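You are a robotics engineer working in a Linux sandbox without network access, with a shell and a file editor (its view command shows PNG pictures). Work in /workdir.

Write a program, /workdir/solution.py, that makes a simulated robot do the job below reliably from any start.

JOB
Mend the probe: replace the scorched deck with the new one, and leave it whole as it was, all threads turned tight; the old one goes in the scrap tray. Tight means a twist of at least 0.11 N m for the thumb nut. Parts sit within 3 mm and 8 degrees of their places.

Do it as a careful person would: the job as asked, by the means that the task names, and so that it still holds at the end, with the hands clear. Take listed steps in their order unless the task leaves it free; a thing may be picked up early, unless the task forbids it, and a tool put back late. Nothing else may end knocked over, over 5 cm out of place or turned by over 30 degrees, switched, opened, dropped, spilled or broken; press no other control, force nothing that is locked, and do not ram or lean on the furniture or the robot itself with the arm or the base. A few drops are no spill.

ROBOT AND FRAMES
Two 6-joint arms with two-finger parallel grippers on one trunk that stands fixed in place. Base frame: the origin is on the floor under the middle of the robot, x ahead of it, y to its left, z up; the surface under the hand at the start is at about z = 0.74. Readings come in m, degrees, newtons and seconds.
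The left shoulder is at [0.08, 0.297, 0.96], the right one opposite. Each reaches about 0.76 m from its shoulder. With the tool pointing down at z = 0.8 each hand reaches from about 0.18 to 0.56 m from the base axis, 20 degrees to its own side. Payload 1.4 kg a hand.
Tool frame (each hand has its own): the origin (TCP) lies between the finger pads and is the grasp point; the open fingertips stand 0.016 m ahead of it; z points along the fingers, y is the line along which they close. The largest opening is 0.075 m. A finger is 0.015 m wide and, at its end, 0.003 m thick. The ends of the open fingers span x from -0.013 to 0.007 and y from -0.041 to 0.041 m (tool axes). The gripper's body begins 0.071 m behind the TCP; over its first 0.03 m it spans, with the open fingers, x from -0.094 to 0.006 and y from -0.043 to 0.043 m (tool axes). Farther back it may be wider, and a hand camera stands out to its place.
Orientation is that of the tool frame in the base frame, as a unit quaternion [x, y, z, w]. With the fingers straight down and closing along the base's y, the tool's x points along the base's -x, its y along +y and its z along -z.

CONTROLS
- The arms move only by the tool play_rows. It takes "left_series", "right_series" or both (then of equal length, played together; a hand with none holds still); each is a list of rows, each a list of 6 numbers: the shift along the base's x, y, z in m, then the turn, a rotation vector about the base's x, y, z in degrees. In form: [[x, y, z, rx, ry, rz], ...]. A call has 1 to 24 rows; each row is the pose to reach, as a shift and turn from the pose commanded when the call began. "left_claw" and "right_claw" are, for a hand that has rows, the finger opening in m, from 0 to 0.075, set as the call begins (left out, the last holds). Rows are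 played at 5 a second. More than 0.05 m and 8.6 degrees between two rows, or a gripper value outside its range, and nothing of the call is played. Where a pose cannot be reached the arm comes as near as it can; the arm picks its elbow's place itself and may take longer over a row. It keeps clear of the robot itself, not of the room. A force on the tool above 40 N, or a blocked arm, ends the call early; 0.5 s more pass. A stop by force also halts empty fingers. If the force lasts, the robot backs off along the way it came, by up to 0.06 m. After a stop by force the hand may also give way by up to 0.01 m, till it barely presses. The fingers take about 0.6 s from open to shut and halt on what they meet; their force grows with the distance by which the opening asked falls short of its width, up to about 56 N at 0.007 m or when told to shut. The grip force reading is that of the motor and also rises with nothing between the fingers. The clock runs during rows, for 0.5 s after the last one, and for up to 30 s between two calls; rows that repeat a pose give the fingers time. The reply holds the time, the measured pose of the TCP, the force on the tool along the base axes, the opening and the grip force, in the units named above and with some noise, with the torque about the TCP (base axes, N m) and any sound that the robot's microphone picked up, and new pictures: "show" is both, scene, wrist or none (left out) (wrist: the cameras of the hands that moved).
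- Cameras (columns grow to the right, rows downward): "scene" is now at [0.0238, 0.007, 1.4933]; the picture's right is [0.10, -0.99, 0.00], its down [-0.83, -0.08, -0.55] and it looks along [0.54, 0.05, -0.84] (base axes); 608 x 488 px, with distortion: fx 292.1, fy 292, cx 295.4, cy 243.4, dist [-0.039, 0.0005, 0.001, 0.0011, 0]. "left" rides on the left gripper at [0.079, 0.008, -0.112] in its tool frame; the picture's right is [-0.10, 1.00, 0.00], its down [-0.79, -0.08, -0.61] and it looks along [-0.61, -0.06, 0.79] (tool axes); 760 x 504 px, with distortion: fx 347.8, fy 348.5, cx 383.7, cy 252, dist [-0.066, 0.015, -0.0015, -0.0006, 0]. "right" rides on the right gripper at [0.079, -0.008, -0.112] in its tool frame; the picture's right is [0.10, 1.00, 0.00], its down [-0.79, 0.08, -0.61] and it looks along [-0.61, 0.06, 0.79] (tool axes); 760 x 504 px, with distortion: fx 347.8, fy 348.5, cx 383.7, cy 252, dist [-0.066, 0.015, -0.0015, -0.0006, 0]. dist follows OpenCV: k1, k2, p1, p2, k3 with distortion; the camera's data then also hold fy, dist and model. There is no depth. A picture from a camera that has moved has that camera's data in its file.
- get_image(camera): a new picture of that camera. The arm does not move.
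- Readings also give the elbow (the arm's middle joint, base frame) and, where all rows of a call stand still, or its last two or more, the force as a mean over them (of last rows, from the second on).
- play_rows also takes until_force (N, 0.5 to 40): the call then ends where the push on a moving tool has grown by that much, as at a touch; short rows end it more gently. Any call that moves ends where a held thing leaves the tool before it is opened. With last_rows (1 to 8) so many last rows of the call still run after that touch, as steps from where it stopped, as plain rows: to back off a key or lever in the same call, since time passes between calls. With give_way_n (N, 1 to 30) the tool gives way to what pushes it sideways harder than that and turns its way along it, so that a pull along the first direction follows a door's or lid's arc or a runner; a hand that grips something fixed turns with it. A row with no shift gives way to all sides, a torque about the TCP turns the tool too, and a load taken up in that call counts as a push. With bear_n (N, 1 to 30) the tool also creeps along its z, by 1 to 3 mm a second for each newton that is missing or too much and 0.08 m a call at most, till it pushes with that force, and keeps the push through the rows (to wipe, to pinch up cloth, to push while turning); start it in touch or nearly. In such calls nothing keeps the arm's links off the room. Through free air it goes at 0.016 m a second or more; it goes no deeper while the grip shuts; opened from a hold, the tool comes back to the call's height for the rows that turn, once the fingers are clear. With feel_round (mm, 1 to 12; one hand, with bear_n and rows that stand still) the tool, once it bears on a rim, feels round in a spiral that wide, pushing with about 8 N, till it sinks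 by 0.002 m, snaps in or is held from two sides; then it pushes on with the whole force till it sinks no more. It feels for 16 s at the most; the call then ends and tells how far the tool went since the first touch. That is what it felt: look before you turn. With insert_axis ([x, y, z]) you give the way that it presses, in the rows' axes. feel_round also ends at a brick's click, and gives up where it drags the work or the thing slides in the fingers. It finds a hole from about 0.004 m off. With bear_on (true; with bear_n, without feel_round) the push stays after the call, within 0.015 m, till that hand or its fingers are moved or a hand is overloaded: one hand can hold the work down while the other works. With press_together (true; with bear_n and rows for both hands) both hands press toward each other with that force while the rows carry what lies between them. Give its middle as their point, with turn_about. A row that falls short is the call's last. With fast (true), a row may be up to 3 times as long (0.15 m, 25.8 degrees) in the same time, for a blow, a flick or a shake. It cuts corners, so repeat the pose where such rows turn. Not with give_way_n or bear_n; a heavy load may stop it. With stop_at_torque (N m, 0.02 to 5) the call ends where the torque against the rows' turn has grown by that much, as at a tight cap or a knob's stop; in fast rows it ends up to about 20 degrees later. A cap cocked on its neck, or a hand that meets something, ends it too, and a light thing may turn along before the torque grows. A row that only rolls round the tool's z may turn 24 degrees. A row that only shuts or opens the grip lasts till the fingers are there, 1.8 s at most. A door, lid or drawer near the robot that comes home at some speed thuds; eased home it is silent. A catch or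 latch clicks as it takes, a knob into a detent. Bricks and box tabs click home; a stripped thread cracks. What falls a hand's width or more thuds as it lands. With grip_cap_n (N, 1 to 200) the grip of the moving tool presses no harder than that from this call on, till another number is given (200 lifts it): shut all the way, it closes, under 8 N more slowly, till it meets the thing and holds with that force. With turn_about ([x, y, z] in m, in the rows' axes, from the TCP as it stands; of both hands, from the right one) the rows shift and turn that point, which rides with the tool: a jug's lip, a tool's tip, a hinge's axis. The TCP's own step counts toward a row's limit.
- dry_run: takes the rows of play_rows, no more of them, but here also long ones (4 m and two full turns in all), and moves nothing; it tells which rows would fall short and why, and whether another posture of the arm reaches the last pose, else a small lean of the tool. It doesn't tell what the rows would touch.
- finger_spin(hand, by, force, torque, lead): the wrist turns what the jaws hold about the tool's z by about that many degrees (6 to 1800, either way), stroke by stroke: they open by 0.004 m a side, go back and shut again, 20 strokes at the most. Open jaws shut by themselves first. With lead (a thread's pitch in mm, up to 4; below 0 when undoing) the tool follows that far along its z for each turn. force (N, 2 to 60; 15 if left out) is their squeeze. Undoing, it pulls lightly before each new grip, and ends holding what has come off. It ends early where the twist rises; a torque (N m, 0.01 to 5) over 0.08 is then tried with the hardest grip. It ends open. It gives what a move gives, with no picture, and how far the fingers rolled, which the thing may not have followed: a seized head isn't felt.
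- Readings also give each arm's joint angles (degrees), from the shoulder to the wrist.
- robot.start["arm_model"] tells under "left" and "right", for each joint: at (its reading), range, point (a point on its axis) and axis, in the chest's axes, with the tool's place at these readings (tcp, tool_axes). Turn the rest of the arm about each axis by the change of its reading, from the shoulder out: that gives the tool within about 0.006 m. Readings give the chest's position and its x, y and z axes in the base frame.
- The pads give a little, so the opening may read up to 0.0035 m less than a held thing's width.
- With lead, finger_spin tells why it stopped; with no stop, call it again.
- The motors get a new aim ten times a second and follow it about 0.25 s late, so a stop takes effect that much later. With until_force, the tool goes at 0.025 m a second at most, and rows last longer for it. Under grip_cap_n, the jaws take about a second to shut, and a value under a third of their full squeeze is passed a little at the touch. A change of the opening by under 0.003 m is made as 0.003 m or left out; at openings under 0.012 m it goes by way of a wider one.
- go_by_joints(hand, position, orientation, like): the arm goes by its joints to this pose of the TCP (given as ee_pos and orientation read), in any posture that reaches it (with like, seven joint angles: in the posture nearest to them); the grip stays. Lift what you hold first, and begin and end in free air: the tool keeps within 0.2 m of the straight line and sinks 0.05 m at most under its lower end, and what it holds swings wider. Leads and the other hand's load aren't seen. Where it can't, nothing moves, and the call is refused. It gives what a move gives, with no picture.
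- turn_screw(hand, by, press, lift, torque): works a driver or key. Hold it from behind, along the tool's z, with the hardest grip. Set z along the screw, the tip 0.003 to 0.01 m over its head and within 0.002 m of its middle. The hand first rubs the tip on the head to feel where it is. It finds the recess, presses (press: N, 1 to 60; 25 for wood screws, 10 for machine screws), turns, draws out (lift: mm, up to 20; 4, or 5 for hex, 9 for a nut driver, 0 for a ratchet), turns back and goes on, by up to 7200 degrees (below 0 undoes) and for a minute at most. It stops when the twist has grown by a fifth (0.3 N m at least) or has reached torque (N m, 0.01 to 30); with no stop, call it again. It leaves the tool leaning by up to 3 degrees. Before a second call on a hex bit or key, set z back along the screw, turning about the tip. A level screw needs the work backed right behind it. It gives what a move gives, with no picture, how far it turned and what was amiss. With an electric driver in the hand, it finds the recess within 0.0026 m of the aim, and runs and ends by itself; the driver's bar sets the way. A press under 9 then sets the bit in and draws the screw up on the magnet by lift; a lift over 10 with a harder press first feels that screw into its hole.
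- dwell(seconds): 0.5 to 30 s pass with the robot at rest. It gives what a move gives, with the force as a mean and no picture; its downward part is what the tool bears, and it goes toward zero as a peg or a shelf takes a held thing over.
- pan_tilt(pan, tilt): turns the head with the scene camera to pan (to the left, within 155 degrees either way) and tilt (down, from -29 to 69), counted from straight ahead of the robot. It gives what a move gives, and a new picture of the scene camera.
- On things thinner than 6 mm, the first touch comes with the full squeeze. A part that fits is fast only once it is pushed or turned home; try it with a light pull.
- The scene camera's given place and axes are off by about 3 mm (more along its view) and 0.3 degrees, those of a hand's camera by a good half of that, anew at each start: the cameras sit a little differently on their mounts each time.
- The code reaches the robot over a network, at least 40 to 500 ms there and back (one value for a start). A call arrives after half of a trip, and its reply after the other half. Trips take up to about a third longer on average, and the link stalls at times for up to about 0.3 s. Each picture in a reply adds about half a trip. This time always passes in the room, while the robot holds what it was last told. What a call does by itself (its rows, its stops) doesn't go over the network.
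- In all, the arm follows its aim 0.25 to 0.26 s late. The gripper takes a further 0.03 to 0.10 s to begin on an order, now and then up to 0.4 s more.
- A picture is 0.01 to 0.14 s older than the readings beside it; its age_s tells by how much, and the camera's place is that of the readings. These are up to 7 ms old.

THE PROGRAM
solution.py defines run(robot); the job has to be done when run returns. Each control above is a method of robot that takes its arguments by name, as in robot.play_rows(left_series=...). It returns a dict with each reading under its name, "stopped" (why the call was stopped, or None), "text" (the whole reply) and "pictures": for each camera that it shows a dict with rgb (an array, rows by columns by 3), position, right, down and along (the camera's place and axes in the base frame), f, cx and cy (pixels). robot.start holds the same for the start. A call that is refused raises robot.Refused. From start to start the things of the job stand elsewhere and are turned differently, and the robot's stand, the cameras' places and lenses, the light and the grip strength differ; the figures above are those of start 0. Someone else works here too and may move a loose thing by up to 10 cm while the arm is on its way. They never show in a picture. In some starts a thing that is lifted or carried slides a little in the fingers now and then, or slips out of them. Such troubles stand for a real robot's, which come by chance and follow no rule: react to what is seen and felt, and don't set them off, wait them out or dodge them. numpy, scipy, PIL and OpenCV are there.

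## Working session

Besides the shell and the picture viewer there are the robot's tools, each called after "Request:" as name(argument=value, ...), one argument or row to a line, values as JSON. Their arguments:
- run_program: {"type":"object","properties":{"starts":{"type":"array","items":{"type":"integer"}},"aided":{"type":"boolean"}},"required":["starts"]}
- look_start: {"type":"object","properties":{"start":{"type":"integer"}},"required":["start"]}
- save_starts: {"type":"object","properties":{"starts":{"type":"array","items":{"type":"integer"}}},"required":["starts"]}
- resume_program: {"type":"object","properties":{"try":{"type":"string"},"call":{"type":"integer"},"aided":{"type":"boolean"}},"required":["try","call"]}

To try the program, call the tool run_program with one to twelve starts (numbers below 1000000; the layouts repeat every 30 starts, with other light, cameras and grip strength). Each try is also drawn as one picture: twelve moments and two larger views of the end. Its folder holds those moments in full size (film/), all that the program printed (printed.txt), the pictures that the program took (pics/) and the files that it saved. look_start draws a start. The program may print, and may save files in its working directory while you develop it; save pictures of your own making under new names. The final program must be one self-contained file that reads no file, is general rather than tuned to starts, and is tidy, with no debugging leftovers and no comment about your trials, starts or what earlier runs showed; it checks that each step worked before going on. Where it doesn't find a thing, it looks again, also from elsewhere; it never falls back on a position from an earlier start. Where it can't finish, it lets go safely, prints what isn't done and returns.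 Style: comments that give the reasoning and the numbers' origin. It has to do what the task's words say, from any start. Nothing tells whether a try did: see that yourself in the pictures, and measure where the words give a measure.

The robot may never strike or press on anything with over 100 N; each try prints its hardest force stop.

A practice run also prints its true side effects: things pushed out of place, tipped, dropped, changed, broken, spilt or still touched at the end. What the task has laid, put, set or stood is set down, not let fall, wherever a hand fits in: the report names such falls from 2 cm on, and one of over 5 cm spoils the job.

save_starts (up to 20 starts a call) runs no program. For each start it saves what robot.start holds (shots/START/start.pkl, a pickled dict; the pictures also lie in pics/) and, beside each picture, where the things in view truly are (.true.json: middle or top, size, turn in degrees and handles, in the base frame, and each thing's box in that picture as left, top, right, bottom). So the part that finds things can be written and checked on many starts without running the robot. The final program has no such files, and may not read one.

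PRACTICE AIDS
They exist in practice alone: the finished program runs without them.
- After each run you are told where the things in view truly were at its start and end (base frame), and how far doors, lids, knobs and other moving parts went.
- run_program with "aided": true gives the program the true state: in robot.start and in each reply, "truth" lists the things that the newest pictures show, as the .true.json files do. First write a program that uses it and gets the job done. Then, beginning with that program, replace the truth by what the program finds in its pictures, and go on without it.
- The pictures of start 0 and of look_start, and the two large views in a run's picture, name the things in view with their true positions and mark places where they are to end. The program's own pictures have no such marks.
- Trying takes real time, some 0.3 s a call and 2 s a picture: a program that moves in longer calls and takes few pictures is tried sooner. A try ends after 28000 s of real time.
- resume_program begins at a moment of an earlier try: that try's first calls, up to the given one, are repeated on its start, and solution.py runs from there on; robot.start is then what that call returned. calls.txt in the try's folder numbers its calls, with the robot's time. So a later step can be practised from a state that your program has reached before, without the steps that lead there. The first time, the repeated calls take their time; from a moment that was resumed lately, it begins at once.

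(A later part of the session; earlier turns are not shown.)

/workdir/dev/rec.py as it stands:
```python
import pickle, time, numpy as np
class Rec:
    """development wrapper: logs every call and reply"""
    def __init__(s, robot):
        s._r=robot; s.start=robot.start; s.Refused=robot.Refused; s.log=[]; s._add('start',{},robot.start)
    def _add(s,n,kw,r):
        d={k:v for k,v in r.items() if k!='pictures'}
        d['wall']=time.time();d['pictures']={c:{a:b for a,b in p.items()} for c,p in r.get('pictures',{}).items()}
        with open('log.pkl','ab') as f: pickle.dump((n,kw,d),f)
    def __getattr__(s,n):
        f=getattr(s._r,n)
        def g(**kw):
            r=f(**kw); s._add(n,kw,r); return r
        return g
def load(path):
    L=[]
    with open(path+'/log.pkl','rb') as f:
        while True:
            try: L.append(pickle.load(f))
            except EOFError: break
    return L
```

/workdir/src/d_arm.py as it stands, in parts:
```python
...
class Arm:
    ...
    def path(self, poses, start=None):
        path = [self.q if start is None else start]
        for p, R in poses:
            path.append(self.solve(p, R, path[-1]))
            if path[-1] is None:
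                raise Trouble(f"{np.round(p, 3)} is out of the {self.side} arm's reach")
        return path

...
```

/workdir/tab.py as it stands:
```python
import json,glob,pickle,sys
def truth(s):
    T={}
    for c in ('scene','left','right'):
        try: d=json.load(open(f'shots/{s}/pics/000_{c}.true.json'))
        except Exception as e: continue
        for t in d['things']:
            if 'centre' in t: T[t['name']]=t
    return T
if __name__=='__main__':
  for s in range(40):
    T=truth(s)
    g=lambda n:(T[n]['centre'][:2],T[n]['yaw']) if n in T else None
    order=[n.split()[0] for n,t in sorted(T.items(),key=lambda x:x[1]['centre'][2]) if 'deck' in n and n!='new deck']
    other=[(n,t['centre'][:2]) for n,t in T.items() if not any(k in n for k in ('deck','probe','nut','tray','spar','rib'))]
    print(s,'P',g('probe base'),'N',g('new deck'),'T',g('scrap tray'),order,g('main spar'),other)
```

```bash
cd /workdir && python3 - <<'E'
import pickle,numpy as np,sys
sys.path.insert(0,'dev')
s=pickle.load(open('shots/0/start.pkl','rb'))
m=s['arm_model']['left']
print(m['tcp'])
from rec import load
L=load('runs/018_start26')
for n,kw,d in L[:18]: print(n,d.get('time_s'),d['left_opening'],d['right_opening'],d['left_grasp_force'])
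E
python3 tab.py | cut -c1-260
```

```text
[0.3023, 0.2529, 0.0281]
start 566.1 0.0415 0.075 0.0
play_rows 567.0 0.0415 0.075 0.1
play_rows 568.4 0.0223 0.075 55.3
play_rows 569.6 0.0223 0.075 55.5
play_rows 571.1 0.0223 0.075 55.4
play_rows 572.1 0.0223 0.075 54.7
go_by_joints 573.0 0.0223 0.075 55.2
play_rows 578.4 0.0223 0.075 55.3
play_rows 579.2 0.0223 0.075 55.0
play_rows 581.0 0.0223 0.075 55.0
play_rows 582.4 0.0223 0.075 55.3
play_rows 583.9 0.0223 0.075 55.1
play_rows 585.9 0.0223 0.0571 55.6
0 P ([0.528, 0.15], -118.0) N ([0.526, -0.16], 144.0) T ([0.446, 0.022], 11.0) ['scorched', 'camera', 'compass', 'radio'] ([0.64, 0.397], 0.0) []
1 P ([0.52, 0.193], -100.0) N ([0.492, 0.113], 103.0) T ([0.55, -0.04], -90.0) ['scorched', 'camera', 'compass', 'radio'] ([0.54, 0.447], 0.0) []
2 P ([0.448, 0.146], -61.0) N ([0.73, 0.268], -3.0) T None ['scorched', 'camera', 'compass', 'radio'] None []
3 P ([0.484, 0.186], -134.0) N ([0.36, -0.079], 55.0) T ([0.55, -0.09], -90.0) ['scorched', 'camera', 'compass', 'radio'] ([0.54, 0.397], 0.0) []
4 P ([0.494, 0.092], -41.0) N ([0.502, 0.2], -144.0) T ([0.46, -0.069], -82.0) ['scorched', 'camera', 'compass', 'radio'] None []
5 P ([0.532, 0.266], -140.0) N ([0.679, 0.25], -4.0) T None ['scorched', 'camera', 'compass', 'radio'] None []
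6 P ([0.56, 0.239], -124.0) N ([0.502, 0.102], 161.0) T ([0.467, -0.021], -148.0) ['scorched', 'camera', 'compass', 'radio'] ([0.59, 0.447], 0.0) []
7 P ([0.454, 0.276], -84.0) N ([0.362, 0.147], -118.0) T ([0.55, 0.06], -90.0) ['scorched', 'camera', 'compass', 'radio'] ([0.54, 0.547], 0.0) []
8 P ([0.461, 0.229], -179.0) N ([0.301, 0.181], -120.0) T ([0.585, 0.107], 88.0) ['scorched', 'camera', 'compass', 'radio'] ([0.59, 0.497], 0.0) []
9 P ([0.539, 0.153], -121.0) N ([0.567, 0.047], -49.0) T ([0.566, -0.081], -176.0) ['scorched', 'camera', 'compass', 'radio'] ([0.64, 0.397], 0.0) []
10 P ([0.559, 0.286], -137.0) N ([0.4, 0.199], -44.0) T ([0.496, -0.015], -175.0) ['scorched', 'camera', 'compass', 'radio'] ([0.59, 0.497], 0.0) []
11 P ([0.498, 0.262], -56.0) N ([0.396, 0.298], 33.0) T ([0.55, 0.06], -90.0) ['scorched', 'camera', 'compass', 'radio'] ([0.54, 0.547], 0.0) []
12 P ([0.542, 0.29], -44.0) N ([0.361, 0.133], -140.0) T ([0.544, 0.084], 51.0) ['scorched', 'camera', 'compass', 'radio'] None []
13 P ([0.487, 0.176], -64.0) N ([0.422, -0.019], -158.0) T ([0.55, -0.14], -90.0) ['scorched', 'camera', 'compass', 'radio'] ([0.54, 0.347], 0.0) []
14 P ([0.521, 0.164], -34.0) N ([0.419, 0.236], -148.0) T ([0.55, 0.01], -90.0) ['scorched', 'camera', 'compass', 'radio'] ([0.54, 0.497], 0.0) []
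15 P ([0.528, 0.197], -122.0) N ([0.656, 0.177], -179.0) T ([0.607, -0.002], 81.0) ['scorched', 'camera', 'compass', 'radio'] None []
16 P ([0.46, -0.071], -155.0) N ([0.28, -0.263], -89.0) T ([0.457, -0.293], -134.0) ['scorched', 'camera', 'compass', 'radio'] None [('leaflet', [0.662, -0.433])]
17 P ([0.484, 0.071], -142.0) N ([0.411, -0.03], 57.0) T ([0.55, -0.09], -90.0) ['scorched', 'camera', 'compass', 'radio'] ([0.54, 0.397], 0.0) []
18 P ([0.502, 0.207], -169.0) N ([0.477, -0.035], 117.0) T ([0.643, 0.065], 109.0) ['scorched', 'camera', 'compass', 'radio'] ([0.64, 0.397], 0.0) []
19 P ([0.35, 0.154], -58.0) N ([0.463, 0.188], -26.0) T ([0.621, 0.044], 146.0) ['scorched', 'camera', 'compass', 'radio'] ([0.64, 0.497], 0.0) []
20 P ([0.5, 0.32], -167.0) N ([0.39, -0.023], 34.0) T ([0.55, 0.01], -90.0) ['scorched', 'camera', 'compass', 'radio'] ([0.54, 0.497], 0.0) []
21 P ([0.481, 0.22], -109.0) N ([0.378, 0.015], -132.0) T ([0.521, 0.04], 63.0) ['scorched', 'camera', 'compass', 'radio'] ([0.54, 0.397], 0.0) []
22 P ([0.542, 0.239], -20.0) N ([0.456, 0.063], 37.0) T ([0.65, -0.04], -90.0) ['scorched', 'camera', 'compass', 'radio'] ([0.64, 0.447], 0.0) []
23 P ([0.405, 0.195], -71.0) N ([0.509, 0.053], 18.0) T ([0.452, 0.331], 78.0) ['scorched', 'camera', 'compass', 'radio'] ([0.54, 0.547], 0.0) []
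24 P ([0.553, 0.206], -108.0) N ([0.381, 0.178], 1.0) T ([0.347, 0.053], -108.0) ['scorched', 'camera', 'compass', 'radio'] ([0.54, 0.497], 0.0) []
25 P ([0.569, 0.271], -76.0) N ([0.313, 0.093], -15.0) T ([0.55, 0.06], -90.0) ['scorched', 'camera', 'compass', 'radio'] ([0.54, 0.547], 0.0) []
26 P ([0.373, 0.215], -48.0) N ([0.322, 0.053], -10.0) T ([0.55, 0.01], -90.0) ['scorched', 'camera', 'compass', 'radio'] ([0.54, 0.497], 0.0) []
27 P ([0.534, 0.213], -139.0) N ([0.544, 0.075], 122.0) T ([0.343, 0.076], 165.0) ['scorched', 'camera', 'compass', 'radio'] ([0.54, 0.447], 0.0) []
28 P ([0.39, 0.191], -32.0) N ([0.441, 0.282], 14.0) T ([0.55, 0.01], -90.0) ['scorched', 'camera', 'compass', 'radio'] ([0.54, 0.497], 0.0) []
29 P ([0.473, 0.291], -21.0) N ([0.451, 0.208], 77.0) T ([0.446, 0.038], -177.0) ['scorched', 'camera', 'compass', 'radio'] None []
30 P ([0.528, 0.15], -118.0) N ([0.526, -0.16], 144.0) T ([0.446, 0.022], 11.0) ['scorched', 'camera', 'compass', 'radio'] ([0.64, 0.397], 0.0) []
31 P ([0.52, 0.193], -100.0) N ([0.492, 0.113], 103.0) T ([0.55, -0.04], -90.0) ['scorched', 'camera', 'compass', 'radio'] ([0.54, 0.447], 0.0) []
32 P ([0.448, 0.146], -61.0) N ([0.73, 0.268], -3.0) T None ['scorched', 'camera', 'compass', 'radio'] None []
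33 P ([0.484, 0.186], -134.0) N ([0.36, -0.079], 55.0) T ([0.55, -0.09], -90.0) ['scorched', 'camera', 'compass', 'radio'] ([0.54, 0.397], 0.0) []
34 P ([0.494, 0.092], -41.0) N ([0.502, 0.2], -144.0) T ([0.46, -0.069], -82.0) ['scorched', 'camera', 'compass', 'radio'] None []
35 P ([0.532, 0.266], -140.0) N ([0.679, 0.249], -4.0) T None ['scorched', 'camera', 'compass', 'radio'] None []
36 P ([0.56, 0.239], -124.0) N ([0.502, 0.102], 161.0) T ([0.467, -0.021], -148.0) ['scorched', 'camera', 'compass', 'radio'] ([0.59, 0.447], 0.0) []
37 P ([0.454, 0.276], -84.0) N ([0.362, 0.147], -118.0) T ([0.55, 0.06], -90.0) ['scorched', 'camera', 'compass', 'radio'] ([0.54, 0.547], 0.0) []
38 P ([0.461, 0.229], -179.0) N ([0.301, 0.181], -120.0) T ([0.585, 0.107], 88.0) ['scorched', 'camera', 'compass', 'radio'] None []
39 P ([0.539, 0.153], -121.0) N ([0.567, 0.047], -49.0) T ([0.566, -0.081], -176.0) ['scorched', 'camera', 'compass', 'radio'] ([0.64, 0.397], 0.0) []Traceback (most recent call last):
  File "<stdin>", line 8, in <module>
KeyError: 'left_opening'
```

```bash
cd /workdir && python3 - <<'E'
import cv2,numpy as np,json
ims=[cv2.imread(f'shots/{s}/pics/000_scene.png') for s in (13,2,16,23)]
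cv2.imwrite('pics/m.png',np.vstack([np.hstack(ims[:2]),np.hstack(ims[2:])]))
d=json.load(open('shots/13/pics/000_scene.true.json'))
for t in d['things']: print({k:v for k,v in t.items() if k!='box'})
E
```

```text
{'name': 'probe base', 'centre': [0.487, 0.176, 0.802], 'size': [0.058, 0.058, 0.124], 'yaw': -64.0, 'tilt': 0, 'foot_top_z': [0.74, 0.864]}
{'name': 'new deck', 'centre': [0.422, -0.019, 0.749], 'size': [0.05, 0.05, 0.018], 'yaw': -158.0, 'tilt': 0, 'foot_top_z': [0.74, 0.758]}
{'name': 'camera deck', 'centre': [0.487, 0.176, 0.797], 'size': [0.05, 0.05, 0.018], 'yaw': -64.0, 'tilt': 0, 'foot_top_z': [0.788, 0.806]}
{'name': 'compass deck', 'centre': [0.487, 0.176, 0.815], 'size': [0.05, 0.05, 0.018], 'yaw': -64.0, 'tilt': 0, 'foot_top_z': [0.806, 0.824]}
{'name': 'radio deck', 'centre': [0.487, 0.176, 0.833], 'size': [0.05, 0.05, 0.018], 'yaw': -64.0, 'tilt': 0, 'foot_top_z': [0.824, 0.842]}
{'name': 'probe shell', 'centre': [0.487, 0.176, 0.806], 'size': [0.058, 0.058, 0.072], 'yaw': -64.0, 'tilt': 0, 'foot_top_z': [0.77, 0.842]}
{'name': 'probe lid', 'centre': [0.487, 0.176, 0.847], 'size': [0.058, 0.058, 0.01], 'yaw': -64.0, 'tilt': 0, 'foot_top_z': [0.842, 0.852]}
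{'name': 'thumb nut', 'centre': [0.487, 0.176, 0.859], 'size': [0.024, 0.024, 0.014], 'yaw': -64.0, 'tilt': 0, 'foot_top_z': [0.852, 0.866]}
{'name': 'scorched deck', 'centre': [0.487, 0.176, 0.779], 'size': [0.05, 0.05, 0.018], 'yaw': -64.0, 'tilt': 0, 'foot_top_z': [0.77, 0.788]}
{'name': 'scrap tray', 'top': [0.55, -0.14, 0.744], 'size': [0.122, 0.092], 'yaw': -90.0}
{'name': 'main spar', 'centre': [0.54, 0.347, 0.759], 'size': [0.36, 0.008, 0.018], 'yaw': 0.0, 'tilt': 0, 'foot_top_z': [0.75, 0.768]}
{'name': 'rear spar', 'centre': [0.54, 0.383, 0.758], 'size': [0.36, 0.006, 0.017], 'yaw': 0.0, 'tilt': 0, 'foot_top_z': [0.75, 0.767]}
{'name': 'servo rib', 'centre': [0.468, 0.444, 0.761], 'size': [0.036, 0.166, 0.026], 'yaw': -90.0, 'tilt': 0, 'foot_top_z': [0.748, 0.774]}
{'name': 'spar rest', 'centre': [0.54, 0.365, 0.747], 'size': [0.264, 0.056, 0.014], 'yaw': 0.0, 'tilt': 0, 'foot_top_z': [0.74, 0.754]}
{'name': 'wing rib', 'centre': [0.467, 0.497, 0.76], 'size': [0.004, 0.158, 0.025], 'yaw': -90.0, 'tilt': 0, 'foot_top_z': [0.748, 0.773]}
{'name': 'scrap tray', 'centre': [0.55, -0.14, 0.752], 'size': [0.13, 0.1, 0.025], 'yaw': -90.0, 'tilt': 0, 'foot_top_z': [0.74, 0.765]}
```

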